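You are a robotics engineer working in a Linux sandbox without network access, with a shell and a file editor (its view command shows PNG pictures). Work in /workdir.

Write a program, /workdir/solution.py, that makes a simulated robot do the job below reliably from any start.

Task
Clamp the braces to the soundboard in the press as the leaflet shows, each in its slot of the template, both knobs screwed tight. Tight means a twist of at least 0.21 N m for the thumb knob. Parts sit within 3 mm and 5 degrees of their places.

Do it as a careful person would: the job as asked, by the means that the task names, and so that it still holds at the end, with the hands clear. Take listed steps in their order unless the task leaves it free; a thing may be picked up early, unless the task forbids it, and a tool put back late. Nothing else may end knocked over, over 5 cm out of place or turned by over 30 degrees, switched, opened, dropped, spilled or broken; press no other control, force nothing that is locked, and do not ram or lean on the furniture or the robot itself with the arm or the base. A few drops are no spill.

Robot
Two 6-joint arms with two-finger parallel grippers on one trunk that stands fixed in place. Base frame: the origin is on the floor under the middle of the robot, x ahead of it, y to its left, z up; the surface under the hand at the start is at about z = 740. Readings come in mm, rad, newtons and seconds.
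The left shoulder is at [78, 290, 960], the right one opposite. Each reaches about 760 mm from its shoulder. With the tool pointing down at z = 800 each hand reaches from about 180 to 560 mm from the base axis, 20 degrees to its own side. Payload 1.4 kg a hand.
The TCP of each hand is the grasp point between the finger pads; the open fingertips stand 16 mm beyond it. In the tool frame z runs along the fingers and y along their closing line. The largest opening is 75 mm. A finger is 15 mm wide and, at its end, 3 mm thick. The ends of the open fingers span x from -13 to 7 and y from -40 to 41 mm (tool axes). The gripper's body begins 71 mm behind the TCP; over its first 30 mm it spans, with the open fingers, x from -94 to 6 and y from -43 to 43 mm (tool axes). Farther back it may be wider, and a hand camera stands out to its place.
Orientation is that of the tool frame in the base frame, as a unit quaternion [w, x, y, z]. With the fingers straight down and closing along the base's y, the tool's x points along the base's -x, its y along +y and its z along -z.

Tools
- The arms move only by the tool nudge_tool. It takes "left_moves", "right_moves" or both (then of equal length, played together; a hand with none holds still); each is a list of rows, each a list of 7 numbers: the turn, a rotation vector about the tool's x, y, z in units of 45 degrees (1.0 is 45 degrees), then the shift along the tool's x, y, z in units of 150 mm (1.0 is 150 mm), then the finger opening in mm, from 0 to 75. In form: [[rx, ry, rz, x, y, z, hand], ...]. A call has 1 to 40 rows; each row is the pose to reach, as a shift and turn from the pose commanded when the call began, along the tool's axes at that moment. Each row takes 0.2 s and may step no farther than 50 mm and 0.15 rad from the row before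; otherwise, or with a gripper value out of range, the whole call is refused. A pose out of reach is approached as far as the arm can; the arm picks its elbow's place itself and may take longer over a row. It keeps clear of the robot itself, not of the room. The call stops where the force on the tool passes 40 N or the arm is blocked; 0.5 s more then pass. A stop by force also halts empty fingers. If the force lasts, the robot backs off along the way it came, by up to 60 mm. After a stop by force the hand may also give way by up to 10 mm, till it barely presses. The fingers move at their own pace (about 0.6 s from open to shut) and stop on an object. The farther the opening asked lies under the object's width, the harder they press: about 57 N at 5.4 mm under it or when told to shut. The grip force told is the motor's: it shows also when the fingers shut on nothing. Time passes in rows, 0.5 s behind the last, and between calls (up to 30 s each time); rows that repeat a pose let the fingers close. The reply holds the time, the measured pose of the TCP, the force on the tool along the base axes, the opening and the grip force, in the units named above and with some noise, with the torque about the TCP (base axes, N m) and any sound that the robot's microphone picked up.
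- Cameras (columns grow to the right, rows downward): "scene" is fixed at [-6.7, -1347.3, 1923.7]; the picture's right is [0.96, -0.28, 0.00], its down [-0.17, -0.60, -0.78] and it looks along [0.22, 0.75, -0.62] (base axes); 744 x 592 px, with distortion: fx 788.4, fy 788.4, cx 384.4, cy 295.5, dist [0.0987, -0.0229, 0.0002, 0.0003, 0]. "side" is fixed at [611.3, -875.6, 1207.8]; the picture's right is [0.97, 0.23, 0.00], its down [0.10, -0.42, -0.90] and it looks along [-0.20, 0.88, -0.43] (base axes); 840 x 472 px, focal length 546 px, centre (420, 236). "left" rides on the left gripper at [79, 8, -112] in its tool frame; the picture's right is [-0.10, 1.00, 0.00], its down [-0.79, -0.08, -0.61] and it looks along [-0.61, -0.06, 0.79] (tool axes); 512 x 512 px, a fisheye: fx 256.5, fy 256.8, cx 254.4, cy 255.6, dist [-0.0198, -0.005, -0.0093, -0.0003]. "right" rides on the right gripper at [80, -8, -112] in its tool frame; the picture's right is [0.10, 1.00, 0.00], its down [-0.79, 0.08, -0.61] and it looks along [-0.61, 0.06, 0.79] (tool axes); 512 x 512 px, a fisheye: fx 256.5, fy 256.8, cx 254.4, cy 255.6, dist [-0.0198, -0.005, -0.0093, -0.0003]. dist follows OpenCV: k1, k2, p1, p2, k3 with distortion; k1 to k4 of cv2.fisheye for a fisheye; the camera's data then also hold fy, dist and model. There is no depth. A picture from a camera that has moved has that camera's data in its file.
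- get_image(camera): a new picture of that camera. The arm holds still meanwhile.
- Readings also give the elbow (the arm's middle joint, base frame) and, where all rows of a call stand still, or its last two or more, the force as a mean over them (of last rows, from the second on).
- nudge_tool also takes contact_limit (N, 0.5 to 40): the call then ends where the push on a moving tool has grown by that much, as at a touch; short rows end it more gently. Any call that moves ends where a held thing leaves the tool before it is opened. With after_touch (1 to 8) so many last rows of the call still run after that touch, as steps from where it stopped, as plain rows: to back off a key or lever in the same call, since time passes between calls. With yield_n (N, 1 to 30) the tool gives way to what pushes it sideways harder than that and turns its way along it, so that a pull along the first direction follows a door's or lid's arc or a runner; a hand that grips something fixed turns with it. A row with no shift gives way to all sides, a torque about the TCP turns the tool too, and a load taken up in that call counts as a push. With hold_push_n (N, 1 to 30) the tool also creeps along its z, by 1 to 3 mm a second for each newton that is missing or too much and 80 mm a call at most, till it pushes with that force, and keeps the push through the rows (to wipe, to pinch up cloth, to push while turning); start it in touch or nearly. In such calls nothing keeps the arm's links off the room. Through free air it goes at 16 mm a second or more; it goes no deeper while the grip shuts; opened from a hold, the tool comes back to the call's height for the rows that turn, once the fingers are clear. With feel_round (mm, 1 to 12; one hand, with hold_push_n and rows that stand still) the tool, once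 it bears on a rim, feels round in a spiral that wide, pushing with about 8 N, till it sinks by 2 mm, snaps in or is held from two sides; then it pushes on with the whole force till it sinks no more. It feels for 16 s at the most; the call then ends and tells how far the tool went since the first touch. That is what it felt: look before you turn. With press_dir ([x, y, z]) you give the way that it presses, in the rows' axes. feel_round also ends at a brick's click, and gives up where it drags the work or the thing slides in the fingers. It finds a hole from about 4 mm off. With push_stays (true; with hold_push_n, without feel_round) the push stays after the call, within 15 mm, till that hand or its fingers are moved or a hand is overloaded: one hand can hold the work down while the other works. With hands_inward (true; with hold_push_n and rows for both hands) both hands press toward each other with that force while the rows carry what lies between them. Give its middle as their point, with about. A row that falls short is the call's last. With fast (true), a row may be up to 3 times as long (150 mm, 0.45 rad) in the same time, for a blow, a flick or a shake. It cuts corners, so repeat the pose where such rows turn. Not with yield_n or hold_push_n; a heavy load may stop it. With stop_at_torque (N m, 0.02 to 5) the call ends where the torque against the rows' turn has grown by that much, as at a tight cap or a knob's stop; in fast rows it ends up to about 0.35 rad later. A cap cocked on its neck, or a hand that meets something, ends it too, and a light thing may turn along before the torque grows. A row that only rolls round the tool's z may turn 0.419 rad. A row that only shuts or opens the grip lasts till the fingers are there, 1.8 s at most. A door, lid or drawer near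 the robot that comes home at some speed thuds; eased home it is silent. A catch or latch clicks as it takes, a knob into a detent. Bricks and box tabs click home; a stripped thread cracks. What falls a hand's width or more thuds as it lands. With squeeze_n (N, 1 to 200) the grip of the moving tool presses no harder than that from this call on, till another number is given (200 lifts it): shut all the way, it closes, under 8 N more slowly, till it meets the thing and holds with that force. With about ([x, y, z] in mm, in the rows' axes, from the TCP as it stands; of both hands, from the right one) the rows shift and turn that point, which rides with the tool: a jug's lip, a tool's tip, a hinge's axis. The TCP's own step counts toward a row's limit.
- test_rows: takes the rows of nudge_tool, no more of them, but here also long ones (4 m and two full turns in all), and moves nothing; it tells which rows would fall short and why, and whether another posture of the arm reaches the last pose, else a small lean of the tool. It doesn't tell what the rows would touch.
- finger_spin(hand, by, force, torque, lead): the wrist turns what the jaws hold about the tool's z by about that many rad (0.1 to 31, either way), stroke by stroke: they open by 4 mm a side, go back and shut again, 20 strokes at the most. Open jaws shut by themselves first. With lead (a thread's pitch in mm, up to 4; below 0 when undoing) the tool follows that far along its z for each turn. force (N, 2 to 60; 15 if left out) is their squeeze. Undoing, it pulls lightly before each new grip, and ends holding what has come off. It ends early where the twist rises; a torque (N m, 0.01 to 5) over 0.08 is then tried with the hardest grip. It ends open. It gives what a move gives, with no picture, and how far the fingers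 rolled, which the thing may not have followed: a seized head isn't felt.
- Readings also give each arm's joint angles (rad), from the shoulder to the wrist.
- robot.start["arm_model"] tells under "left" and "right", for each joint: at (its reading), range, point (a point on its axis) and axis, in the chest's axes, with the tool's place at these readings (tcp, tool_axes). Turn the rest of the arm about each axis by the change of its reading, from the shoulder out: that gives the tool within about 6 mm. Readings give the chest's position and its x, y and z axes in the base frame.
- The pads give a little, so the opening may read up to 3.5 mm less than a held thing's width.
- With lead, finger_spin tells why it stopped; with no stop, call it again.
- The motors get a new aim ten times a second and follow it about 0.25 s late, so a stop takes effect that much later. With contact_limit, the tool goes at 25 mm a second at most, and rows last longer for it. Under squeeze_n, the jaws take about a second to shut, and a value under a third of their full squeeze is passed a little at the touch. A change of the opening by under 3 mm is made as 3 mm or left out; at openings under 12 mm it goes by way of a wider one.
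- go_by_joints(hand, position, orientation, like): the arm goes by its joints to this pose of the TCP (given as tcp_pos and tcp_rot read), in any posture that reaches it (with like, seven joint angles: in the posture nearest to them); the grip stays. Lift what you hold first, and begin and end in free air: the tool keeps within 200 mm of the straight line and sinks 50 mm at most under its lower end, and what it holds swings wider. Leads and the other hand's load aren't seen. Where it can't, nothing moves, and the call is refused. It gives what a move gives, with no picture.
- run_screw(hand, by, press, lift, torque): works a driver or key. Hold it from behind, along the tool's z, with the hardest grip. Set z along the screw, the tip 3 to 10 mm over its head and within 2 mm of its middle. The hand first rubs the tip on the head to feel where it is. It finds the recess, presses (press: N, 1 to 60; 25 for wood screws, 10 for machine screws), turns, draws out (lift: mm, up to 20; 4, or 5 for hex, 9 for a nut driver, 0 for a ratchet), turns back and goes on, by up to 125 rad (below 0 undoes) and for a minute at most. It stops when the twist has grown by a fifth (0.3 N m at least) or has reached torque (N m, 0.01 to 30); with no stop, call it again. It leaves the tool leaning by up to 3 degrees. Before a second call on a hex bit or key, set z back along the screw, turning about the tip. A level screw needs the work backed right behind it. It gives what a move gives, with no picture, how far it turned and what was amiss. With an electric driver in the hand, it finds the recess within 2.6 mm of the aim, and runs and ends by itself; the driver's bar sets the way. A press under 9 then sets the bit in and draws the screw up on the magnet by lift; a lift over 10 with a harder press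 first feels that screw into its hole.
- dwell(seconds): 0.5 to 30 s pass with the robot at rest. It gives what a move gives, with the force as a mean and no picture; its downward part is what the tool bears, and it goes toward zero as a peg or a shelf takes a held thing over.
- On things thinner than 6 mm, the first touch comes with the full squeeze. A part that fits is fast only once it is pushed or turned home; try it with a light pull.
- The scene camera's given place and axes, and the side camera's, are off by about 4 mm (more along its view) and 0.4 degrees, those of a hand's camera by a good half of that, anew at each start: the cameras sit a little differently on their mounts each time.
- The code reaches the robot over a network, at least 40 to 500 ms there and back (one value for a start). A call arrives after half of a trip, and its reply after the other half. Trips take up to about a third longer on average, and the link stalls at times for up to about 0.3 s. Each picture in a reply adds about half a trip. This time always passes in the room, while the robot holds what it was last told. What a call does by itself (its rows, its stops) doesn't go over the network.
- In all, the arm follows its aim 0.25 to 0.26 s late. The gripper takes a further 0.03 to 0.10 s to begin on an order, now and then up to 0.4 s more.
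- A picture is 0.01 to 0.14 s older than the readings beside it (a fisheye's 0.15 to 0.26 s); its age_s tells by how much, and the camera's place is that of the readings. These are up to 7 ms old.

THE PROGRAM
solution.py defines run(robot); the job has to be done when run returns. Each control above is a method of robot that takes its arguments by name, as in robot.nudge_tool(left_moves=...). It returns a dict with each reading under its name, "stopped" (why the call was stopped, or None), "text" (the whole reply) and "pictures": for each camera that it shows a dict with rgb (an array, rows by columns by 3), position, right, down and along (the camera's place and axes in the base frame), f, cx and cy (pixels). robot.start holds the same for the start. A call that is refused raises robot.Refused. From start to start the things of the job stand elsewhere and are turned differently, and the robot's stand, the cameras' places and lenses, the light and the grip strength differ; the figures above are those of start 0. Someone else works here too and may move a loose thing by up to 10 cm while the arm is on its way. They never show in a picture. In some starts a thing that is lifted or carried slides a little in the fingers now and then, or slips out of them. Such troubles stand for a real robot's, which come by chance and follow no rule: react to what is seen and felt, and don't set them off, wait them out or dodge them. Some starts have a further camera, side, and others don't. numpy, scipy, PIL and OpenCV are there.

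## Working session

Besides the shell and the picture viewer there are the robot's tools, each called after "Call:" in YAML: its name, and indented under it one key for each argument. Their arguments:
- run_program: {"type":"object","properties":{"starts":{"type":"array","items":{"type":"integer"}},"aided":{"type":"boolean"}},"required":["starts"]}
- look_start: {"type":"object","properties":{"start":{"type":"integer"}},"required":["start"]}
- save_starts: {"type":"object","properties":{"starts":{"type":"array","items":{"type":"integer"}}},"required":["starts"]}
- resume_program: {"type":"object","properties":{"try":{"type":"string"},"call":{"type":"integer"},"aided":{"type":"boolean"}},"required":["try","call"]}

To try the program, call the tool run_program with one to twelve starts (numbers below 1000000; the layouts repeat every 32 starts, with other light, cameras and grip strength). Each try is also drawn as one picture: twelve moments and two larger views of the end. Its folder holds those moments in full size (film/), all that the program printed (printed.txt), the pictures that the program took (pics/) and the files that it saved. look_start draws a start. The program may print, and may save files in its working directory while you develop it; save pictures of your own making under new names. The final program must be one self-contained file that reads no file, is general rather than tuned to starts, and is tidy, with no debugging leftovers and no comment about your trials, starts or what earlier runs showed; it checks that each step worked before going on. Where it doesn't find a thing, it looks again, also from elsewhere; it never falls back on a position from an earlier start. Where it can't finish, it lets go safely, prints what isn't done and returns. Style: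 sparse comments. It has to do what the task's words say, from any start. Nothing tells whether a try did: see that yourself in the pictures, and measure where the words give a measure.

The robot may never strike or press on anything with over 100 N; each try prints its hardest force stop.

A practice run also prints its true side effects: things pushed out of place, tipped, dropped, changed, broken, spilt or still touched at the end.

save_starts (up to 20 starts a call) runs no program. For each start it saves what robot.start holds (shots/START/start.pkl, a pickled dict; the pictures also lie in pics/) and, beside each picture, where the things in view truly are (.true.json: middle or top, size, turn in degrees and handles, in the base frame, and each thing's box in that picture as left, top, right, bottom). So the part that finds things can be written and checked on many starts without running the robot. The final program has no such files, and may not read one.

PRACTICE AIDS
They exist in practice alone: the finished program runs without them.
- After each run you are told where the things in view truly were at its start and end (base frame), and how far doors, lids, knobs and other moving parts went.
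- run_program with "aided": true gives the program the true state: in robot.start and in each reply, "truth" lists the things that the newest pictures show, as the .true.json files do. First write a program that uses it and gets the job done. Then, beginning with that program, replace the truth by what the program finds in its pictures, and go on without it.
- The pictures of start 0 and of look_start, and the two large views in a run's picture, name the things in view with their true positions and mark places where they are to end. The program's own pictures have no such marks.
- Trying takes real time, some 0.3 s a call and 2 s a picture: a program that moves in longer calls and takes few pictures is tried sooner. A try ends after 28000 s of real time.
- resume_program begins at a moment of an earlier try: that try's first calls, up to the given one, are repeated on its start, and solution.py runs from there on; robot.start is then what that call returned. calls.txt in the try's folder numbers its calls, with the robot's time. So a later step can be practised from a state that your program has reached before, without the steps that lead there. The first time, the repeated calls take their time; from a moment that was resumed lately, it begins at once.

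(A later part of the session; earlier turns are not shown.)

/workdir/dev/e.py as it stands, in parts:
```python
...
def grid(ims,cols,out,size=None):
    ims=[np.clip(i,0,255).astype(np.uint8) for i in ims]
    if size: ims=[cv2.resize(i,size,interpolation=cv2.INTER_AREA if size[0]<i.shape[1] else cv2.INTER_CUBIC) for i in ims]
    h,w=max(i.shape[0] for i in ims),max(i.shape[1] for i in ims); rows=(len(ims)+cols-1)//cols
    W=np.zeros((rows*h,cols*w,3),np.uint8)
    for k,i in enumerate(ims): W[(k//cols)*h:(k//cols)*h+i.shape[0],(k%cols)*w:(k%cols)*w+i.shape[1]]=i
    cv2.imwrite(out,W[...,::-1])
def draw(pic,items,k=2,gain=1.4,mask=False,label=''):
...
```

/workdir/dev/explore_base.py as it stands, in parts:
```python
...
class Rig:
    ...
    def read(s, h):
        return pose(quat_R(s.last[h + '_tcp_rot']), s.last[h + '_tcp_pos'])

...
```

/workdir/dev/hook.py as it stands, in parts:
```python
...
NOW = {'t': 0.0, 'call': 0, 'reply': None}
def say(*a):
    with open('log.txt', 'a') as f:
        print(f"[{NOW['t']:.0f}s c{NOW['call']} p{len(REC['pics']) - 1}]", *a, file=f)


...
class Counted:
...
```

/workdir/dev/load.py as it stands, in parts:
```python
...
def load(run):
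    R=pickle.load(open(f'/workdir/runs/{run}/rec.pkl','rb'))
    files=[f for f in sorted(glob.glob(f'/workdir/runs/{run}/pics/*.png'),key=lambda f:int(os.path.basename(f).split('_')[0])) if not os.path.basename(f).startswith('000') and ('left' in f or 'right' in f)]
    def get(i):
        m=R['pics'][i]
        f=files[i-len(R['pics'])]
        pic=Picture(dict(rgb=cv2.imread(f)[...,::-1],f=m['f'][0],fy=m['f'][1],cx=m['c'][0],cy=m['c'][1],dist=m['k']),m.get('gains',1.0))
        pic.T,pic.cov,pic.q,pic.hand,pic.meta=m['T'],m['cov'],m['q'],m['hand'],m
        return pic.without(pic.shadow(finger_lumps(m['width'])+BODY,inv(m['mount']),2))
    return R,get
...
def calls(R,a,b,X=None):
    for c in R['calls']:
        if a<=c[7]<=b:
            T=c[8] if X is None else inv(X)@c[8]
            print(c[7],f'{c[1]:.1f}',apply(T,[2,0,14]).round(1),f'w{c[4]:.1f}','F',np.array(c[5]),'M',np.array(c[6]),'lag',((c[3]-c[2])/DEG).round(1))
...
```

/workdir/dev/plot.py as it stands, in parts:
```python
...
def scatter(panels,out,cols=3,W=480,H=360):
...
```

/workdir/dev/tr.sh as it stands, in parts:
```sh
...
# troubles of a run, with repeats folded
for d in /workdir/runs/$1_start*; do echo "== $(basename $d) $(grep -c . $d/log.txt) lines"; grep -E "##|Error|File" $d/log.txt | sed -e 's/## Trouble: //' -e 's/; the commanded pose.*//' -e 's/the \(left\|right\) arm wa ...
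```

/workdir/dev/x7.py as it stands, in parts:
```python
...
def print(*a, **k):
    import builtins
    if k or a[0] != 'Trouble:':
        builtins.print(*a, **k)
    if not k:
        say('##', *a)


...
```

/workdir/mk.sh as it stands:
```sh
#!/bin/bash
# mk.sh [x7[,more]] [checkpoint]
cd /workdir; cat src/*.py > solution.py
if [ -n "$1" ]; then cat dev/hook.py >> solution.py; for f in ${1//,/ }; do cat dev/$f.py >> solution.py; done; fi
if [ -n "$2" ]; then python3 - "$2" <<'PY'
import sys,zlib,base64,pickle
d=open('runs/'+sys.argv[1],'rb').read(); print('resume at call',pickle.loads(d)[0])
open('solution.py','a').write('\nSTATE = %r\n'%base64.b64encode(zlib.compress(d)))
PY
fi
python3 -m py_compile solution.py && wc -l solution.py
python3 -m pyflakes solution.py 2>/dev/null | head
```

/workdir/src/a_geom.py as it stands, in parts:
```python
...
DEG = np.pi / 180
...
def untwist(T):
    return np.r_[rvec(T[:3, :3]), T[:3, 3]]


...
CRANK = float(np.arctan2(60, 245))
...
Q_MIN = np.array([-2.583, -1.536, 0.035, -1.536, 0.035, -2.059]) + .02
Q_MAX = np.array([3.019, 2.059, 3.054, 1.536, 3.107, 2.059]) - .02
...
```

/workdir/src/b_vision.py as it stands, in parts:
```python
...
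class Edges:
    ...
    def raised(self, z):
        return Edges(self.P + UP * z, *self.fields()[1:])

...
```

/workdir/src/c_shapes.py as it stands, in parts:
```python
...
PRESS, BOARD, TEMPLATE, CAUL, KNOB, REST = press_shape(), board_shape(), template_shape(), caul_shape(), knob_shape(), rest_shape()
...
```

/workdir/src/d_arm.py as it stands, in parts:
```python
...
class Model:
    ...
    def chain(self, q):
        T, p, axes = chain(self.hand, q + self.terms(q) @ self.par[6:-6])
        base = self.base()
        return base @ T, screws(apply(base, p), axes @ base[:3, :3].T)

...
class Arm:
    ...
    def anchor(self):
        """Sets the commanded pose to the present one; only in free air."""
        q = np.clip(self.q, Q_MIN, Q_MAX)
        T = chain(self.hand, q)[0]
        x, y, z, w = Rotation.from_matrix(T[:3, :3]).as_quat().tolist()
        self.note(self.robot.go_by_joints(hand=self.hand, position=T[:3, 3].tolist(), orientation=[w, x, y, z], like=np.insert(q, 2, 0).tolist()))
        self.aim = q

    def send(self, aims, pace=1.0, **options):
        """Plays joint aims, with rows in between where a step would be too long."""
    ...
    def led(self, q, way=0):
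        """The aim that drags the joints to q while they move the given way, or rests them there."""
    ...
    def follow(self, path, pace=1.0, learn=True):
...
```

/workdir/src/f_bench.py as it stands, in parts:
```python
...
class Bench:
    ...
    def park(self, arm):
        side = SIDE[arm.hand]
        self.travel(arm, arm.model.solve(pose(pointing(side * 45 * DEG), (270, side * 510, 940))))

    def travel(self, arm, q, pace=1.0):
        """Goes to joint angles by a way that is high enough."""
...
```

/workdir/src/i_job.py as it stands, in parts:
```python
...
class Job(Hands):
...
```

View /tmp/a.png

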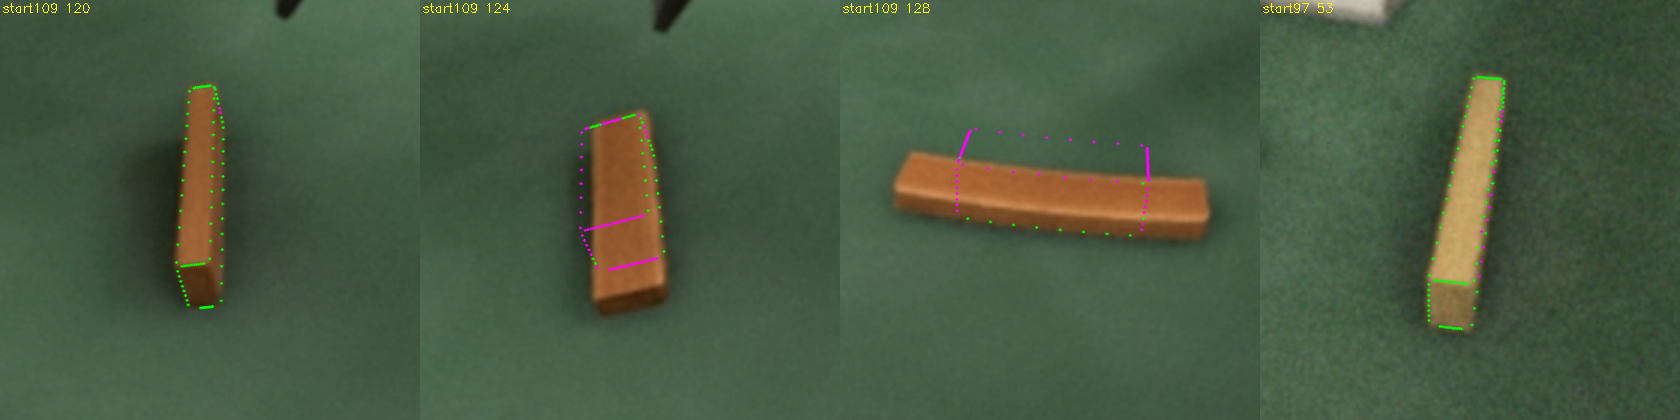

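```bash
cd /workdir && grep -A4 "fingers missed" runs/037_start97/log.txt | cut -c1-250; python3 - <<'E'
exec(open('dev/load.py').read())
R,get=load('037_start109')
print(Q_MIN/DEG,Q_MAX/DEG)
for s in R['sends']:
    if 426<=s['call']<=437 or 449<=s['call']<=455: print(s['call'],'q0',s['q0']/DEG,'aim0',s['aim0']/DEG,'aim',s['aims'][-1]/DEG,'q',s['q']/DEG)
E
sed -n '428,438p' runs/037_start109/calls.txt | cut -c1-300
```

```text
[361s c198 p53] ## Trouble: the fingers missed the cross brace
[370s c203 p54] press [583.57  -0.93] 90.9 [0.91] [([585, -10, 770], -90, 0)]
[372s c205 p55] scan [ 695. -220.] ['cros16@644,-263 0.87']
[372s c205 p55] again cross brace [  -0.      0.01   -2.88  695.49 -219.92  739.87] [([640, -275, 748], 13, 0), ([585, 77, 774], 180, 0)]
[375s c207 p56] scan [ 644. -263.] ['cros16@642,-264 0.89']
[-146.85  -86.86   20.64  -86.86    3.15 -116.83] [171.83 116.83 173.84  86.86 176.87 116.83]
426 q0 [ 4.92 64.12 44.7  29.28 91.9  -2.12] aim0 [ 4.71 62.73 45.87 28.74 92.54 -2.16] aim [  6.    68.77  36.14  39.41 105.48  45.22] q [  5.94  69.57  35.26  39.86 105.47  44.98]
428 q0 [  5.94  69.57  35.26  39.86 105.47  44.98] aim0 [  6.    68.77  36.14  39.41 105.48  45.22] aim [  6.32  70.99  42.73  30.66 105.59  45.56] q [  6.3   71.18  43.47  30.59 105.43  45.72]
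429 q0 [  6.3   71.18  43.47  30.59 105.43  45.72] aim0 [  6.32  70.99  42.73  30.66 105.59  45.56] aim [  6.29  70.66  43.03  30.66 105.6   46.3 ] q [  6.22  71.17  42.58  30.96 105.42  46.3 ]
430 q0 [  6.22  71.17  42.58  30.96 105.42  46.3 ] aim0 [  6.29  70.66  43.03  30.66 105.6   46.3 ] aim [  6.21  70.98  42.14  31.03 105.09  44.86] q [  6.21  71.09  41.48  31.23 105.3   44.92]
431 q0 [  6.21  71.09  41.48  31.23 105.3   44.92] aim0 [  6.21  70.98  42.14  31.03 105.09  44.86] aim [  6.21  71.57  41.04  32.01 105.08  45.54] q [  6.17  72.23  40.65  32.38 104.91  45.61]
432 q0 [  6.17  72.23  40.65  32.38 104.91  45.61] aim0 [  6.21  71.57  41.04  32.01 105.08  45.54] aim [  6.34  71.98  43.46  28.6  105.51  45.57] q [  6.31  72.63  43.12  28.9  105.82  45.72]
433 q0 [  6.31  72.63  43.12  28.9  105.82  45.72] aim0 [  6.34  71.98  43.46  28.6  105.51  45.57] aim [  6.31  72.28  42.78  29.15 105.33  45.64] q [  6.33  72.51  42.7   29.79 105.47  45.72]
434 q0 [  6.33  72.51  42.7   29.79 105.47  45.72] aim0 [  6.31  72.28  42.78  29.15 105.33  45.64] aim [  6.33  72.4   42.35  29.64 105.47  46.13] q [  6.4   72.52  42.32  29.71 105.6   46.29]
435 q0 [  6.4   72.52  42.32  29.71 105.6   46.29] aim0 [  6.33  72.4   42.35  29.64 105.47  46.13] aim [  6.4   72.71  41.98  29.55 105.59  45.06] q [  6.4   73.    41.71  29.79 105.6   44.98]
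436 q0 [  6.4   73.    41.71  29.79 105.6   44.98] aim0 [  6.4   72.71  41.98  29.55 105.59  45.06] aim [  6.4   72.72  41.37  29.63 105.6   44.91] q [  6.36  72.86  40.91  29.69 105.5   45.09]
437 q0 [  6.36  72.86  40.91  29.69 105.5   45.09] aim0 [  6.4   72.72  41.37  29.63 105.6   44.91] aim [  6.36  72.58  40.56  29.53 105.49  45.02] q [  6.4   72.82  39.02  30.2  105.49  45.09]
449 q0 [  5.62  61.58  52.91  24.61 102.21  50.02] aim0 [  5.54  61.36  52.75  24.84 102.41  50.23] aim [  5.59  66.24  56.89  15.84 102.56  50.4 ] q [  5.66  67.07  56.61  16.28 102.51  50.59]
450 q0 [  5.66  67.07  56.61  16.28 102.51  50.59] aim0 [  5.59  66.24  56.89  15.84 102.56  50.4 ] aim [  5.66  66.5   56.45  16.06 102.73  49.85] q [  5.68  67.01  56.62  16.27 102.9   50.02]
451 q0 [  5.68  67.01  56.62  16.27 102.9   50.02] aim0 [  5.66  66.5   56.45  16.06 102.73  49.85] aim [  5.59  66.48  57.05  15.37 102.55  50.37] q [  5.63  66.51  57.57  15.01 102.61  50.31]
452 q0 [  5.63  66.51  57.57  15.01 102.61  50.31] aim0 [  5.59  66.48  57.05  15.37 102.55  50.37] aim [  5.62  66.45  57.35  14.88 102.57  49.76] q [  5.64  66.53  57.52  15.01 102.61  49.68]
453 q0 [  5.64  66.53  57.52  15.01 102.61  49.68] aim0 [  5.62  66.45  57.35  14.88 102.57  49.76] aim [  5.63  66.55  57.3   14.88 102.57  49.63] q [  5.69  66.95  57.57  15.01 102.61  49.68]
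454 q0 [  5.69  66.95  57.57  15.01 102.61  49.68] aim0 [  5.63  66.55  57.3   14.88 102.57  49.63] aim [  5.68  66.5   57.34  14.88 102.77  49.79] q [  5.62  66.92  57.53  15.02 102.67  49.79]
455 q0 [  5.62  66.92  57.53  15.02 102.67  49.79] aim0 [  5.68  66.5   57.34  14.88 102.77  49.79] aim [  5.62  66.58  57.31  14.89 102.66  49.75] q [  5.62  66.93  57.53  15.01 102.62  49.79]
428 793.1 s nudge_tool
429 795.0 s nudge_tool
430 796.6 s nudge_tool
431 798.7 s nudge_tool
432 801.2 s nudge_tool
433 802.7 s nudge_tool
434 804.6 s nudge_tool
435 806.6 s nudge_tool
436 808.2 s nudge_tool
437 809.2 s nudge_tool
438 810.3 s nudge_tool
```

```bash
cd /workdir && python3 - <<'E'
exec(open('dev/load.py').read())
import matplotlib; matplotlib.use('Agg'); import matplotlib.pyplot as plt
fig,ax=plt.subplots(4,3,figsize=(16,11))
for a,run in zip(ax.ravel(),sorted(glob.glob('runs/037_start*'))):
    R=pickle.load(open(run+'/rec.pkl','rb'))
    S=[s for s in R['sends'] if s['hand']=='right']
    if len(S)<50: continue
    c=np.array([s['call'] for s in S]); q=np.array([s['q'] for s in S]); aim=np.array([s['aims'][-1] for s in S])
    d=(q-aim)/DEG; bend=q[:,2]-CRANK
    free=np.array([s['held'] is None for s in S])
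    sc=a.scatter(c[free],d[free,2],c=bend[free]/DEG,s=9,vmin=10,vmax=90,cmap='jet'); a.set_title(run[5:]); a.set_ylim(-2,2); a.grid()
    for l in open(run+'/calls.txt'):
        if 'go_by' in l: a.axvline(int(l.split()[0]),c='k',lw=.5)
plt.colorbar(sc); plt.tight_layout(); plt.savefig('/tmp/a.png',dpi=90)
E
```

```text
Traceback (most recent call last):
  File "<stdin>", line 2, in <module>
ModuleNotFoundError: No module named 'matplotlib'
```

View /tmp/a.png

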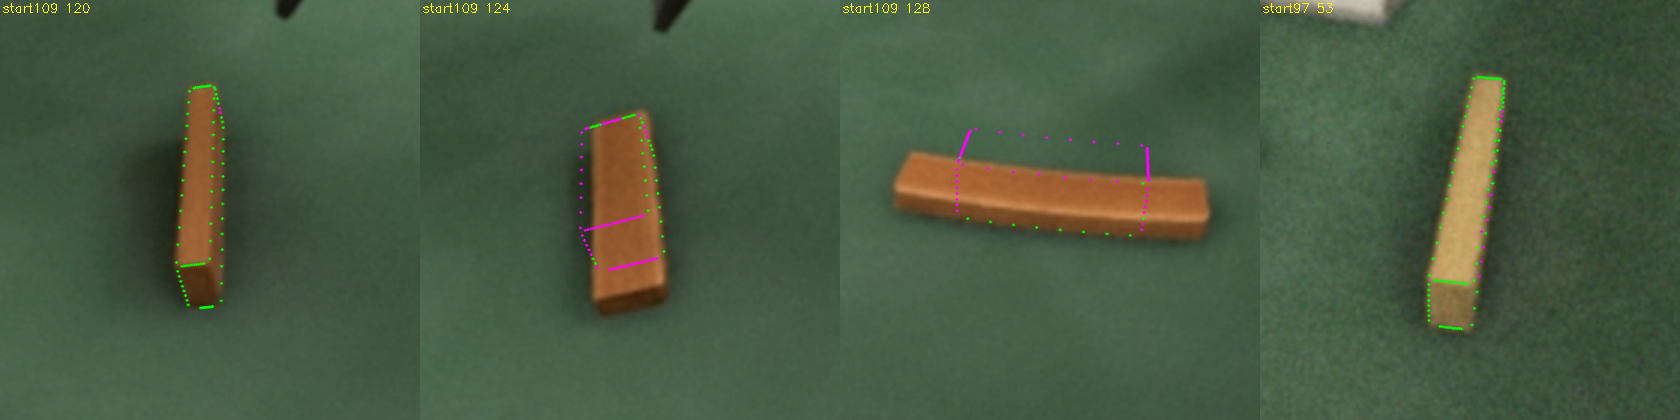

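```bash
cd /workdir && python3 - <<'E'
exec(open('dev/load.py').read())
for run in sorted(glob.glob('runs/037_start*')):
    R=pickle.load(open(run+'/rec.pkl','rb'))
    S=[s for s in R['sends'] if s['hand']=='right']
    if len(S)<50: continue
    c=np.array([s['call'] for s in S]); q=np.array([s['q'] for s in S]); aim=np.array([s['aims'][-1] for s in S])
    d=(q-aim)/DEG; bend=(q[:,2]-CRANK)/DEG
    free=np.array([s['held'] is None for s in S])
    anchors=[int(l.split()[0]) for l in open(run+'/calls.txt') if 'go_by' in l][1:]+[9999]
    print(run[9:])
    for a,b in zip(anchors,anchors[1:]):
        o=[]
        for lo,hi in ((0,25),(25,35),(35,50),(50,70),(70,180)):
            k=free&(c>a)&(c<b)&(bend>=lo)&(bend<hi)&(c<700)
            o.append(f'{np.median(d[k,2]):+.2f}({k.sum():2d})' if k.sum()>1 else '    -    ')
        if a<700 and b-a>25: print(f'   {a:4d}-{b:4d}',*o)
E
```

```text
start100
      3- 147     -     -0.15( 3) +0.00( 8) +0.18( 3) +0.13(11)
    147- 458     -     +0.05( 9) +0.03(17) +0.26( 7) +0.21(20)
    458- 510 -0.99( 4) +1.28( 2) +0.78( 3)     -     +0.00(10)
    562-1118 +0.30( 7)     -     +0.22( 4)     -     +0.21(10)
start104
      3- 364 +0.39( 2) +0.16( 6) +0.31(16)     -     +0.14(22)
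    364- 529     -     +0.14( 5) +0.28(11)     -     +0.13(10)
    529-1178     -     -0.06( 4) +0.02(17) +0.13( 2) +0.09(17)
start107
      3- 935 -0.11(11) +0.02(11) +0.05(17) +0.09(11) +0.11(38)
start109
      3-  67     -     -0.30( 3) -0.24( 4)     -     +0.21( 3)
     67- 154     -         -     +0.13( 4)     -     +0.09(12)
    154- 387 -0.62( 2) +0.38(10) +0.30(19) +0.42(10) +0.21(14)
    387- 440 -0.88( 3) -0.40(13) +0.41( 8)     -         -    
    459- 644 -0.07( 8) -0.03( 2) -0.36(14) -0.05( 5) +0.13(34)
    644- 745 +0.18( 2) -0.41( 3) +0.14( 8) -0.16( 2) -0.10( 5)
start113
      3- 628     -     +0.22( 7) +0.13(30) +0.09( 7) +0.19(55)
    628- 833     -         -         -         -     +0.13( 9)
start114
      3- 427     -     -0.73( 4) +0.29(21) +0.19(15) +0.15(48)
    427- 455     -         -         -         -         -    
    455- 889     -         -     +0.14( 3)     -         -    
start116
      3- 364     -     +0.48( 3) +0.17(15) +0.19(26) +0.21(56)
    364- 836     -     +0.43( 2) +0.31(11) +0.15(17) +0.35(17)
start120
      3- 813     -     +0.25( 7) +0.37(50) +0.31(30) +0.27(70)
start121
      3- 102 -0.15( 2)     -     +0.55( 3) +0.20( 2) -0.10( 4)
    102- 157 -1.17( 2) -0.06( 2) +0.11( 7) -0.07( 3) +0.01( 8)
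    157- 832     -     +0.23(12) +0.03(25) +0.16(34) +0.17(47)
start97
      3- 201     -     +0.08( 5) +0.16(22) +0.05( 4) +0.06(10)
    201- 380     -     +0.25( 7) +0.25(14) +0.21(10) +0.19(12)
    380- 902     -     +0.71( 3) +0.32(13) +0.12( 7) +0.19(29)
start98
      3- 674 +0.44( 3) +0.24( 4) -0.03(15) -0.11(126) -0.03(31)
    674-9999     -         -         -         -         -    
```

```bash
cd /workdir && python3 - <<'E'
exec(open('dev/load.py').read())
rows=[]
for run in sorted(glob.glob('runs/037_start*')):
    R=pickle.load(open(run+'/rec.pkl','rb'))
    for s in R['sends']:
        if 'squeeze_n' in s['opt'] and s['opt']['squeeze_n'] in (40,):
            d=chain(s['hand'],s['q'])[0][:3,3]-chain(s['hand'],s['q0'])[0][:3,3]
            rows.append(((s['q0'][2]-CRANK)/DEG,*d,*((s['aims'][-1]-s['aim0'])/DEG)[1:4],int(run[14:]),s['call']))
rows=np.array(sorted(rows))
print(rows[rows[:,0]<48].round(1)); k=rows[:,0]>=48; print(k.sum(),np.abs(rows[k,1:4]).mean(0),np.abs(rows[k,1:4]).max(0))
E
```

```text
[[ 17.8   0.2  -0.4   0.1  -0.6   1.3  -0.6 100.  589. ]
 [ 24.    0.9  -0.5   1.3  -0.1  -0.   -0.  107.  326. ]
 [ 24.1   2.2  -0.2   3.6  -0.1  -0.1   0.1 109.  473. ]
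 [ 25.5   1.9  -0.3   3.4  -0.1   0.3  -0.1 107.  379. ]
 [ 27.9   4.5   0.5   6.9   0.   -0.6   0.1 109.  436. ]
 [ 31.1   0.2   0.1   0.    0.1  -0.1   0.   97.  309. ]
 [ 32.8   0.4  -0.3   0.4  -0.   -0.    0.  121.  225. ]
 [ 34.5   0.1   0.2   0.1   0.    0.   -0.  100.  350. ]
 [ 34.7   0.2   0.1   0.4   0.    0.    0.2 109.  298. ]
 [ 35.1   2.   -0.    3.3   0.1  -0.2   0.3 104.  413. ]
 [ 37.1  -0.2  -1.   -0.   -0.1  -0.    0.3 113.  343. ]
 [ 38.1   0.2  -0.1   0.2  -0.   -0.    0.  109.  218. ]
 [ 38.4   0.2   0.1   0.2   0.1  -0.   -0.2 104.  255. ]
 [ 40.8  -0.1  -0.   -0.   -0.   -0.    0.  121.  302. ]
 [ 41.2   0.   -0.7   0.8  -0.2   0.5  -0.3 104.  134. ]
 [ 41.4  -0.2  -0.2   0.1  -0.   -0.    0.2 107.  175. ]
 [ 43.1  -0.    0.1   0.1   0.   -0.1   0.2  97.  197. ]
 [ 43.8   0.    0.1   0.    0.1  -0.    0.  109.  455. ]
 [ 44.1   0.1  -0.3   0.1  -0.1   0.1  -0.1 116.  268. ]
 [ 45.    0.1   0.1   0.1   0.   -0.2   0.3  97.  389. ]
 [ 45.1   0.2  -0.2   0.1  -0.2   0.2  -0.  113.  158. ]
 [ 46.3  -0.2  -0.7   0.1   0.   -0.   -0.1 113.  303. ]
 [ 46.5  -0.2   0.2   0.1   0.1  -0.1   0.3 104.  584. ]
 [ 47.8  -0.1   0.1  -0.1   0.    0.1  -0.1 116.  412. ]
 [ 47.8   0.   -0.5   0.1  -0.1   0.    0.  121.  340. ]]
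75 [0.18 0.2  0.1 ] [1.16 0.69 0.73]
```

```bash
cd /workdir && cat > dev/x11.py <<'E'


def run(robot):
    b = Job(Counted(robot))
    arm = b.arm('right')
    arm.anchor()
    b.park(arm)
    rng = np.random.default_rng(0)
    for bend in (45, 32, 27, 22, 17):
        q = np.array([6.3, 52 + (27 - bend) / 2, bend + CRANK / DEG, 40, 105, 45]) * DEG
        b.travel(arm, q)
        for k in range(4):
            step = np.array([0, .7, -1.4, .7, 0, 0]) * DEG * (1 if k % 2 else -1)
            arm.follow([q + step], .3, False)
            out = [((arm.q - q - step) / DEG)[1:4].round(2)]
            for n in range(3):
                arm.send([arm.aim] * 2 if n < 2 else [arm.led(arm.q)] * 2)
                out.append(((arm.q - q - step) / DEG)[1:4].round(2))
            say(bend, k, *out, NOW['reply']['right_joint angles'][2])
E
./mk.sh x11
```

```text
2099 solution.py
```

Call:
run_program:
  starts: [109]
  aided: true

```text
start 109: the program ran to its end; ended at 115 s after 87 calls; force stops 0; side effects: none; picture: runs/039_start109/film.png
truly, at the start (base frame, mm): spruce soundboard middle [505.0, 266.0, 765.0], turned -178.0 degrees; orange template middle [510.0, -269.0, 767.0], turned 180.0 degrees; cross brace middle [652.0, -300.0, 748.0], turned 81.0 degrees; cross brace middle [481.0, -533.0, 748.0], turned -37.0 degrees; tail block middle [355.0, -488.0, 748.0], turned -89.0 degrees; fan brace middle [715.0, -429.0, 748.0], turned -100.0 degrees; fan brace middle [517.0, -423.0, 752.0], turned 0.0 degrees; fan brace middle [712.0, -261.0, 748.0], turned -42.0 degrees; clear caul middle [389.0, -31.0, 757.0], turned -90.0 degrees; thumb knob middle [651.0, 396.0, 748.0], turned 118.0 degrees; thumb knob middle [534.0, 376.0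, 748.0], turned 45.0 degrees; soundboard rest middle [490.0, 265.0, 752.0], turned -88.0 degrees; press base middle [585.0, -10.0, 774.0], turned -90.0 degrees; brace holder middle [504.0, -402.0, 743.0], turned -90.0 degrees; template rest middle [495.0, -268.0, 752.0], turned -90.0 degrees
truly, at the end (base frame, mm): spruce soundboard middle [505.0, 266.0, 765.0], turned -178.0 degrees; orange template middle [510.0, -269.0, 767.0], turned 180.0 degrees; cross brace middle [652.0, -300.0, 748.0], turned 81.0 degrees; cross brace middle [481.0, -533.0, 748.0], turned -37.0 degrees; tail block middle [355.0, -488.0, 748.0], turned -89.0 degrees; fan brace middle [715.0, -429.0, 748.0], turned -100.0 degrees; fan brace middle [517.0, -423.0, 752.0], turned 0.0 degrees; fan brace middle [712.0, -261.0, 748.0], turned -42.0 degrees; clear caul middle [389.0, -31.0, 757.0], turned -90.0 degrees; thumb knob middle [651.0, 396.0, 748.0], turned 118.0 degrees; thumb knob middle [534.0, 376.0, 748.0], turned 45.0 degrees; soundboard rest middle [490.0, 265.0, 752.0], turned -88.0 degrees; template rest middle [495.0, -268.0, 752.0], turned -90.0 degrees; press base middle [585.0, -10.0, 774.0], turned -90.0 degrees; brace holder middle [504.0, -402.0, 743.0], turned -90.0 degrees; leaflet middle [841.0, 113.0, 873.0], turned -82.0 degrees
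```

```bash
cd /workdir && cat runs/038_start109/log.txt
```

```text
cat: runs/038_start109/log.txt: No such file or directory
```

```bash
cd /workdir && ls runs | tail -3; cat runs/039_start109/log.txt
```

```text
037_start97
037_start98
039_start109
[12s c7 p-1] 45 0 [ 0.41 -0.3   0.09] [ 0.41 -0.3   0.09] [ 0.4  -0.3   0.09] [ 0.4  -0.29  0.11] 0.0
[17s c11 p-1] 45 1 [ 0.1  -0.65  0.3 ] [ 0.09 -0.65  0.31] [ 0.09 -0.64  0.31] [ 0.09 -0.66  0.3 ] 0.0
[22s c15 p-1] 45 2 [-0.05  0.76 -0.22] [-0.06  0.76 -0.22] [-0.06  0.75 -0.23] [-0.07  0.75 -0.22] 0.0
[27s c19 p-1] 45 3 [-0.19 -0.23 -0.2 ] [-0.21 -0.19 -0.2 ] [-0.21 -0.19 -0.2 ] [-0.21 -0.19 -0.2 ] 0.0
[33s c24 p-1] 32 0 [-0.03  0.42 -0.29] [-0.04  0.42 -0.3 ] [-0.01  0.34 -0.27] [-0.    0.33 -0.28] 0.0
[38s c28 p-1] 32 1 [-0.14  0.03 -0.32] [-0.14  0.03 -0.32] [-0.16  0.04 -0.32] [-0.16  0.12 -0.33] 0.0
[44s c32 p-1] 32 2 [-0.31  1.02 -0.64] [-0.31  0.75 -0.63] [-0.31  0.74 -0.63] [-0.32  0.74 -0.63] 0.0
[48s c36 p-1] 32 3 [-0.58 -0.08 -0.08] [-0.58 -0.07 -0.08] [-0.58 -0.07 -0.07] [-0.59 -0.08 -0.08] 0.0
[56s c41 p-1] 27 0 [ 0.1  -0.15  0.01] [ 0.09 -0.16  0.01] [ 0.09 -0.16  0.01] [ 0.09 -0.16  0.01] 0.0
[60s c45 p-1] 27 1 [ 0.38 -0.86  0.4 ] [ 0.39 -0.74  0.4 ] [ 0.39 -0.74  0.4 ] [ 0.33 -0.66  0.39] 0.0
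[66s c49 p-1] 27 2 [ 0.6  -0.28  0.41] [ 0.61 -0.28  0.4 ] [ 0.6  -0.29  0.4 ] [ 0.62 -0.28  0.4 ] 0.0
[71s c53 p-1] 27 3 [-0.35 -0.16  0.09] [-0.32 -0.2   0.09] [-0.32 -0.2   0.09] [-0.31 -0.31  0.09] 0.0
[77s c58 p-1] 22 0 [ 0.2   0.56 -0.22] [ 0.2   0.56 -0.22] [ 0.2   0.56 -0.22] [ 0.21  0.56 -0.22] 0.0
[82s c62 p-1] 22 1 [ 0.2  -0.39 -0.09] [ 0.19 -0.4  -0.09] [ 0.19 -0.4  -0.09] [ 0.27 -0.59 -0.04] 0.0
[88s c66 p-1] 22 2 [-0.88  1.14 -0.62] [-0.87  0.17 -0.5 ] [-0.87  0.17 -0.5 ] [-0.9   0.14 -0.52] 0.0
[93s c70 p-1] 22 3 [ 0.06 -0.69  0.2 ] [ 0.09 -0.77  0.23] [ 0.09 -0.77  0.23] [ 0.12 -0.76  0.33] 0.0
[99s c75 p-1] 17 0 [-0.38 -0.36 -0.12] [-0.37 -0.34 -0.2 ] [-0.36 -0.33 -0.19] [-0.62 -0.24 -0.39] 0.0
[104s c79 p-1] 17 1 [ 1.16 -1.78  0.7 ] [ 1.16 -1.78  0.7 ] [ 1.2  -1.87  0.71] [ 1.2  -1.87  0.71] 0.0
[109s c83 p-1] 17 2 [-0.17  0.24 -0.38] [-0.18  0.16 -0.4 ] [-0.19  0.16 -0.4 ] [-0.01 -0.09 -0.23] 0.0
[115s c87 p-1] 17 3 [-0.58  0.71 -0.61] [-0.58  0.71 -0.61] [-0.58  0.71 -0.61] [-0.58  0.71 -0.49] 0.0
```

```bash
cd /workdir && for s in 107 113 104 100; do echo "== $s"; sed -n '/done putting on the right/,$p' runs/037_start$s/log.txt | sed -e 's/stroke //' -e 's/most //' -e 's/idle //' -e 's/calls //' | awk '/ (left|right) [0-9]+ -?[0-9]+ -?[0-9]+ /{ if(!h){printf "%s %s %s..%s: ",$4,$5,$6,$7; h=1}; printf "%s(%s) ",$8,$10; next} {if(h)printf "\n"; h=0; print substr($0,1,190)}'; done
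```

```text
== 107
[1039s c591 p142] done putting on the right knob real 915
left 30 46..-74: 0.00(4) 0.02(4) 0.01(4) 0.00(4) 0.00(4) 0.04(4) 0.01(4) 0.04(4) 0.00(4) 0.00(4) 0.00(4) 0.00(4) 0.04(4) 0.01(4) 0.01(4) 0.04(11) 0.02(11) 0.08(11) 0.39(5) 
[1374s c743 p144] proud knob 0.5 [0.72, 0.72] [([577, 177, 801], -86, 0), ([631, -79, 808], -21, 0)]
[1374s c743 p144] done tightening the left knob real 1304
right 50 71..-29: 0.07(4) 0.07(4) 0.05(4) 0.00(4) 0.00(4) 0.00(4) 0.00(4) 0.00(4) 0.00(4) 0.02(4) 0.02(4) 0.00(4) 0.00(4) 0.02(4) 0.00(4) 0.00(4) 0.00(4) 0.05(4) 0.00(10) 0.02(10) 0.02(10) 0.06(10) 0.35(11) 
[1748s c932 p146] ## Trouble: the press is not where it was
[1755s c937 p147] press [601.68  39.9 ] 101.2 [0.79] [([604, 49, 770], -78, 0)]
right 50 70..-30: 0.38(4) 
[1776s c950 p149] proud knob 0.6 [0.74, 0.76] [([577, 177, 801], -86, 0), ([631, -80, 801], -44, 0)]
[1776s c950 p149] done tightening the right knob real 1711
left 30 46..-74: 0.37(8) 
[1808s c967 p151] proud knob 0.7 [0.71, 0.71] [([577, 177, 801], -87, 0), ([631, -80, 801], -44, 0)]
[1808s c967 p151] done rechecking the left knob real 1741
[1816s c971 p151] ## left: [] real 1744
== 113
[1830s c1056 p286] done putting on the right knob real 1884
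left 35 30..-70: 0.04(4) 0.02(4) 0.00(4) 0.02(4) 0.00(4) 0.00(4) 0.04(4) 0.01(4) 0.00(4) 0.00(4) 0.01(4) 0.04(4) 0.01(4) 0.00(4) 0.02(4) 0.03(4) 0.04(4) 0.01(4) 0.03(10) 0.02(10) 0.02(10) 0.25(15) 0.37(8) 
[2181s c1231 p288] proud knob 0.5 [0.7, 0.73] [([567, -144, 808], 168, 0), ([583, 118, 801], -59, 0)]
[2181s c1231 p288] done tightening the left knob real 2261
right 30 86..-54: 0.04(4) 0.06(4) 0.02(4) 0.02(4) 0.00(4) 0.02(4) 0.01(4) 0.00(4) 0.04(4) 0.03(4) 0.02(4) 0.00(4) 0.00(4) 0.02(13) 0.04(13) 0.27(14) 0.39(5) 
[2515s c1380 p290] proud knob 0.7 [0.94, 0.73] [([568, -144, 801], 146, 0), ([583, 117, 801], -58, 0)]
[2515s c1380 p290] done tightening the right knob real 2577
left 35 30..-70: 0.46(10) 
[2548s c1398 p292] proud knob 0.4 [0.74, 0.79] [([568, -144, 801], 146, 0), ([583, 117, 801], -64, 0)]
[2548s c1398 p292] done rechecking the left knob real 2607
[2558s c1402 p292] ## left: [] real 2610
== 104
[1535s c832 p197] done putting on the right knob real 1454
left 35 41..-79: 0.04(4) 0.01(4) 0.02(4) 0.00(4) 0.02(4) 0.00(4) 0.00(4) 0.03(4) 0.03(4) 0.00(4) 0.00(4) 0.00(4) 0.04(4) 0.02(4) 0.00(4) 0.02(11) 0.03(11) 0.03(11) 0.37(16) 
[1907s c1001 p199] proud knob 0.4 [0.75, 0.71] [([585, -141, 808], -70, 0), ([586, 121, 801], -11, 0)]
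[1907s c1001 p199] done tightening the left knob real 1823
right 30 78..-42: 0.03(4) 0.06(4) 0.01(4) 0.03(4) 0.00(4) 0.00(4) 0.00(4) 0.00(4) 0.03(4) 0.00(4) 0.00(4) 0.00(4) 0.03(4) 0.00(4) 0.00(4) 0.05(11) 0.02(11) 0.03(11) 0.41(11) 
[2255s c1153 p201] proud knob 0.4 [0.76, 0.71] [([585, -141, 801], -90, 0), ([586, 121, 801], -11, 0)]
[2255s c1153 p201] done tightening the right knob real 2131
left 35 41..-79: 0.35(11) 
[2292s c1173 p203] proud knob 0.5 [0.73, 0.71] [([585, -141, 801], -90, 0), ([586, 121, 801], -13, 0)]
[2292s c1173 p203] done rechecking the left knob real 2162
[2298s c1175 p203] ## Trouble: the left arm was stopped: stopped in row 13 (left hand): the force on the tool passed its limit at 40 N (the readings are from after the stop); the commanded p
[2305s c1180 p204] press [561.28  -0.34] 90.1 [0.66] [([585, -10, 770], -90, 0)]
[2315s c1184 p204] ## left: [] real 2171
== 100
[1593s c788 p209] done putting on the right knob real 1406
left 25 56..-84: 0.04(4) 0.05(4) 0.00(4) 0.00(4) 0.00(4) 0.01(4) 0.01(4) 0.04(4) 0.00(4) 0.00(4) 0.02(4) 0.04(4) 0.00(4) 0.01(13) 0.04(13) 0.26(16) 0.40(5) 
[1933s c920 p211] proud knob 0.3 [0.9, 0.69] [([555, 175, 801], 69, 0), ([584, -86, 808], -176, 0)]
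[1933s c920 p211] done tightening the left knob real 1783
right 40 72..-28: 0.05(4) 0.00(4) 0.05(4) 0.00(4) 0.00(4) 0.00(4) 0.00(4) 0.00(4) 0.02(4) 0.01(4) 0.04(4) 0.00(4) 0.00(4) 0.00(4) 0.03(4) 0.02(4) 0.00(4) 0.01(4) 0.03(10) 0.02(10) 0.04(10) 0.17(10) 0.36(8) 
[2337s c1100 p213] proud knob -0.2 [0.7, 0.79] [([555, 175, 801], 70, 0), ([584, -86, 801], 162, 0)]
[2337s c1100 p213] done tightening the right knob real 2153
left 25 56..-84: 0.34(5) 
[2369s c1115 p215] proud knob 0.6 [0.9, 0.69] [([555, 175, 801], 69, 0), ([584, -86, 801], 162, 0)]
[2369s c1115 p215] done rechecking the left knob real 2175
[2380s c1119 p215] ## left: [] real 2178
```

```bash
cd /workdir && python3 - <<'E'
exec(open('dev/load.py').read())
R,get=load('037_start104')
calls(R,1168,1184)
for s in R['sends']:
    if 1174<=s['call']<=1176:
        print(s['call'],s['q0']/DEG); 
        for a in s['aims']: print('    ',a/DEG,chain('left',a)[0][:3,3])
        print('  q',s['q']/DEG)
grid([draw(get(i),[],1,1.4,label=str(i)) for i in (203,204)],2,'/tmp/a.png')
E
```

```text
1168 2285.4 [573.1 125.4 804.8] w28.3 F [ 3.6 -2.5 -2.7] M [0.05 0.06 0.43] lag [ 0.2 -1.4 -0.6  1.5  1.4  1.4]
1169 2286.4 [572.5 125.2 803.7] w28.3 F [-0.9  0.1 -2.6] M [-0.04 -0.08  0.11] lag [-0.4 -2.1  0.7 -0.3 -1.1 -2.5]
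1170 2287.4 [572.7 124.9 803.6] w44.2 F [-1.4  0.4 -0.8] M [ 0.01  0.   -0.06] lag [-0.  -0.5 -0.3 -0.2 -0.2  0.2]
1171 2290.0 [577.1 122.9 836.7] w44.2 F [ 0.5 -0.3 -0.2] M [-0.02 -0.02  0.01] lag [ 0.1  2.   3.2 -5.  -0.1  0.3]
1172 2292.4 [570.4 115.1 897.3] w75.0 F [ 0.1 -0.1 -0.5] M [-0.02 -0.06  0.07] lag [  2.2  -8.5  32.2 -32.1  15.1  23.9]
1174 2293.6 [572.2 114.3 900.4] w75.0 F [-3.5  2.  -1.3] M [ 0.   -0.03 -0.03] lag [ 0.1 -0.8  1.7 -0.5  0.1 -0.1]
1175 2297.7 [540.3 126.6 881. ] w75.0 F [-4.   1.4 -5. ] M [0.03 0.04 0.  ] lag [  0.1 -10.7  17.4 -19.6  -0.1   0.2]
1176 2298.7 [556.5 120.3 912.8] w75.0 F [ 7.5 -2.1  2. ] M [0.01 0.04 0.  ] lag [-0.   4.3 -1.7  4.3  0.  -0. ]
1177 2302.7 [541.5 124.7 999.4] w75.0 F [-5.3  2.3 -2.7] M [0.01 0.03 0.  ] lag [ 0.  16.5 -6.2  3.7 -0.2  0.2]
1178 2303.6 [542.  125.3 996.5] w75.0 F [ 2.8 -0.9  1.2] M [0.01 0.02 0.03] lag [  0.   11.9 -15.4  10.4  -0.3   0.2]
1179 2305.4 [495.8  22.2 954.8] w75.0 F [ 2.2 -2.5  1.7] M [0.   0.05 0.02] lag [-12.5   8.5 -25.8  20.6   0.2  -0.3]
1181 2306.6 [494.2  21.8 953.3] w75.0 F [ 0.2  0.9 -0.2] M [ 0.    0.01 -0.01] lag [-0.5  0.3  0.1  0.1  0.1 -0.5]
1182 2309.9 [ 496.7   20.4 1011.7] w75.0 F [-1.8  0.7 -1.7] M [ 0.   -0.06  0.  ] lag [ -0.   -5.6  22.1 -16.6  -0.1   0.2]
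1183 2310.8 [ 496.3   20.7 1010.5] w75.0 F [-0.2  0.8 -1.2] M [ 0.   -0.01  0.01] lag [ 0.  -0.6  0.8 -0.2 -0.1  0.2]
1184 2315.4 [264.6 508.3 927.9] w75.0 F [-0.1 -0.1 -0.1] M [ 0.    0.05 -0.01] lag [ 77.6  25.1 -55.2  -3.1  -0.8   2.3]
1174 [20.23 50.1  48.19 50.07 89.78 -0.11]
     [20.28 49.73 48.03 49.89 89.66  0.13] [588.37 103.6  930.46]
     [20.28 49.73 48.03 49.89 89.66  0.13] [588.37 103.6  930.46]
  q [20.24 49.98 47.88 49.91 89.78 -0.11]
1175 [20.24 49.98 47.88 49.91 89.78 -0.11]
     [19.7  51.46 46.85 50.84 89.65 -0.55] [589.87 109.68 919.54]
     [19.67 52.75 40.37 56.05 89.64 -0.57] [590.33 109.79 937.47]
     [19.67 52.81 40.18 56.19 89.64 -0.58] [590.38 109.78 937.85]
     [19.64 55.65 30.65 62.89 89.63 -0.6 ] [590.83 109.88 955.74]
     [19.64 55.72 30.43 63.04 89.63 -0.6 ] [590.82 109.89 956.09]
     [19.61 59.18 20.64 70.28 89.62 -0.62] [586.26 111.79 967.4 ]
     [19.61 59.18 20.64 70.28 89.62 -0.62] [586.26 111.79 967.4 ]
     [20.21 57.33 20.64 69.27 89.62  0.06] [587.37 104.68 986.4 ]
  q [20.18 60.41 30.61 69.5  89.8  -0.12]
1176 [20.18 60.41 30.61 69.5  89.8  -0.12]
     [20.23 60.03 30.45 69.34 89.67  0.13] [562.4  113.76 909.11]
     [20.23 60.03 30.45 69.34 89.67  0.13] [562.4  113.76 909.11]
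  q [20.19 56.08 32.31 65.2  89.79 -0.12]
```

View /tmp/a.png

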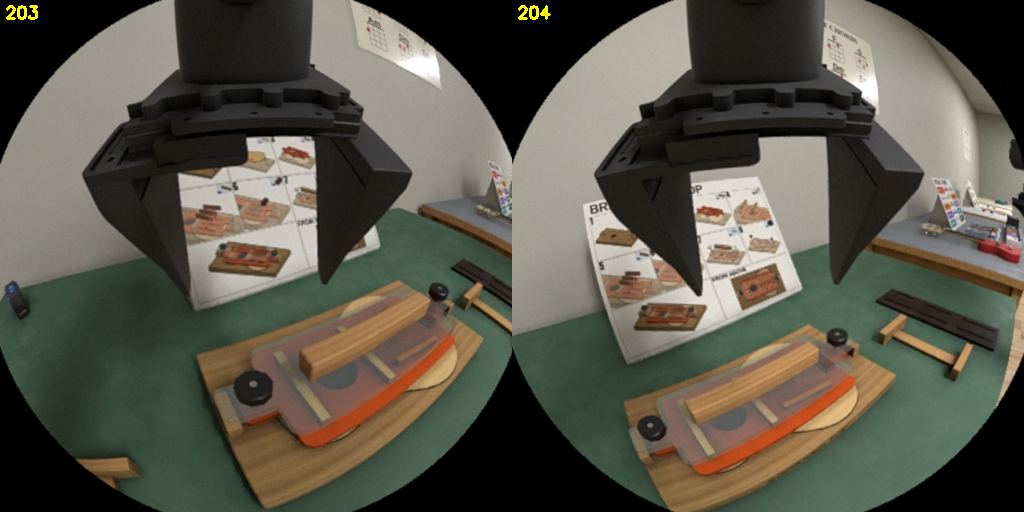

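```bash
cd /workdir && python3 - <<'E'
exec(open('dev/load.py').read())
ims=[]
for run,i in (('037_start104',204),('037_start107',146),('037_start107',147),('037_start113',262)):
    R,get=load(run); pic=get(i); f=pic.meta['fits'][-1]
    print(run,i,[(f['E'],f['good'],round(f['share'],2)) for f in pic.meta['fits']],untwist(pic.T@f['C']),untwist(pic.T@f['guess']))
    ims.append(draw(pic,[(PRESS.edges,f['C']),(TEMPLATE.edges.raised(2),f['C'])],2,1.3,label=f'{run} {i}')[420:1000,150:950])
grid(ims,2,'/tmp/a.png')
E
```

```text
037_start104 204 [(473, 307, 0.66)] [  0.02   0.     1.57 561.28  -0.34 757.14] [  0.    -0.     1.58 569.27  -7.3  764.  ]
037_start107 146 [(402, 146, 0.37)] [ -0.     0.01   1.78 603.04  43.38 761.99] [  0.    -0.     1.77 605.41  43.45 764.  ]
037_start107 147 [(427, 336, 0.79)] [ -0.     0.     1.77 601.68  39.9  761.43] [  0.    -0.     1.77 605.41  43.45 764.  ]
037_start113 262 [(552, 119, 0.23)] [  0.    -0.01   1.47 576.46 -23.73 765.78] [  0.    -0.     1.48 574.58 -24.08 764.  ]
```

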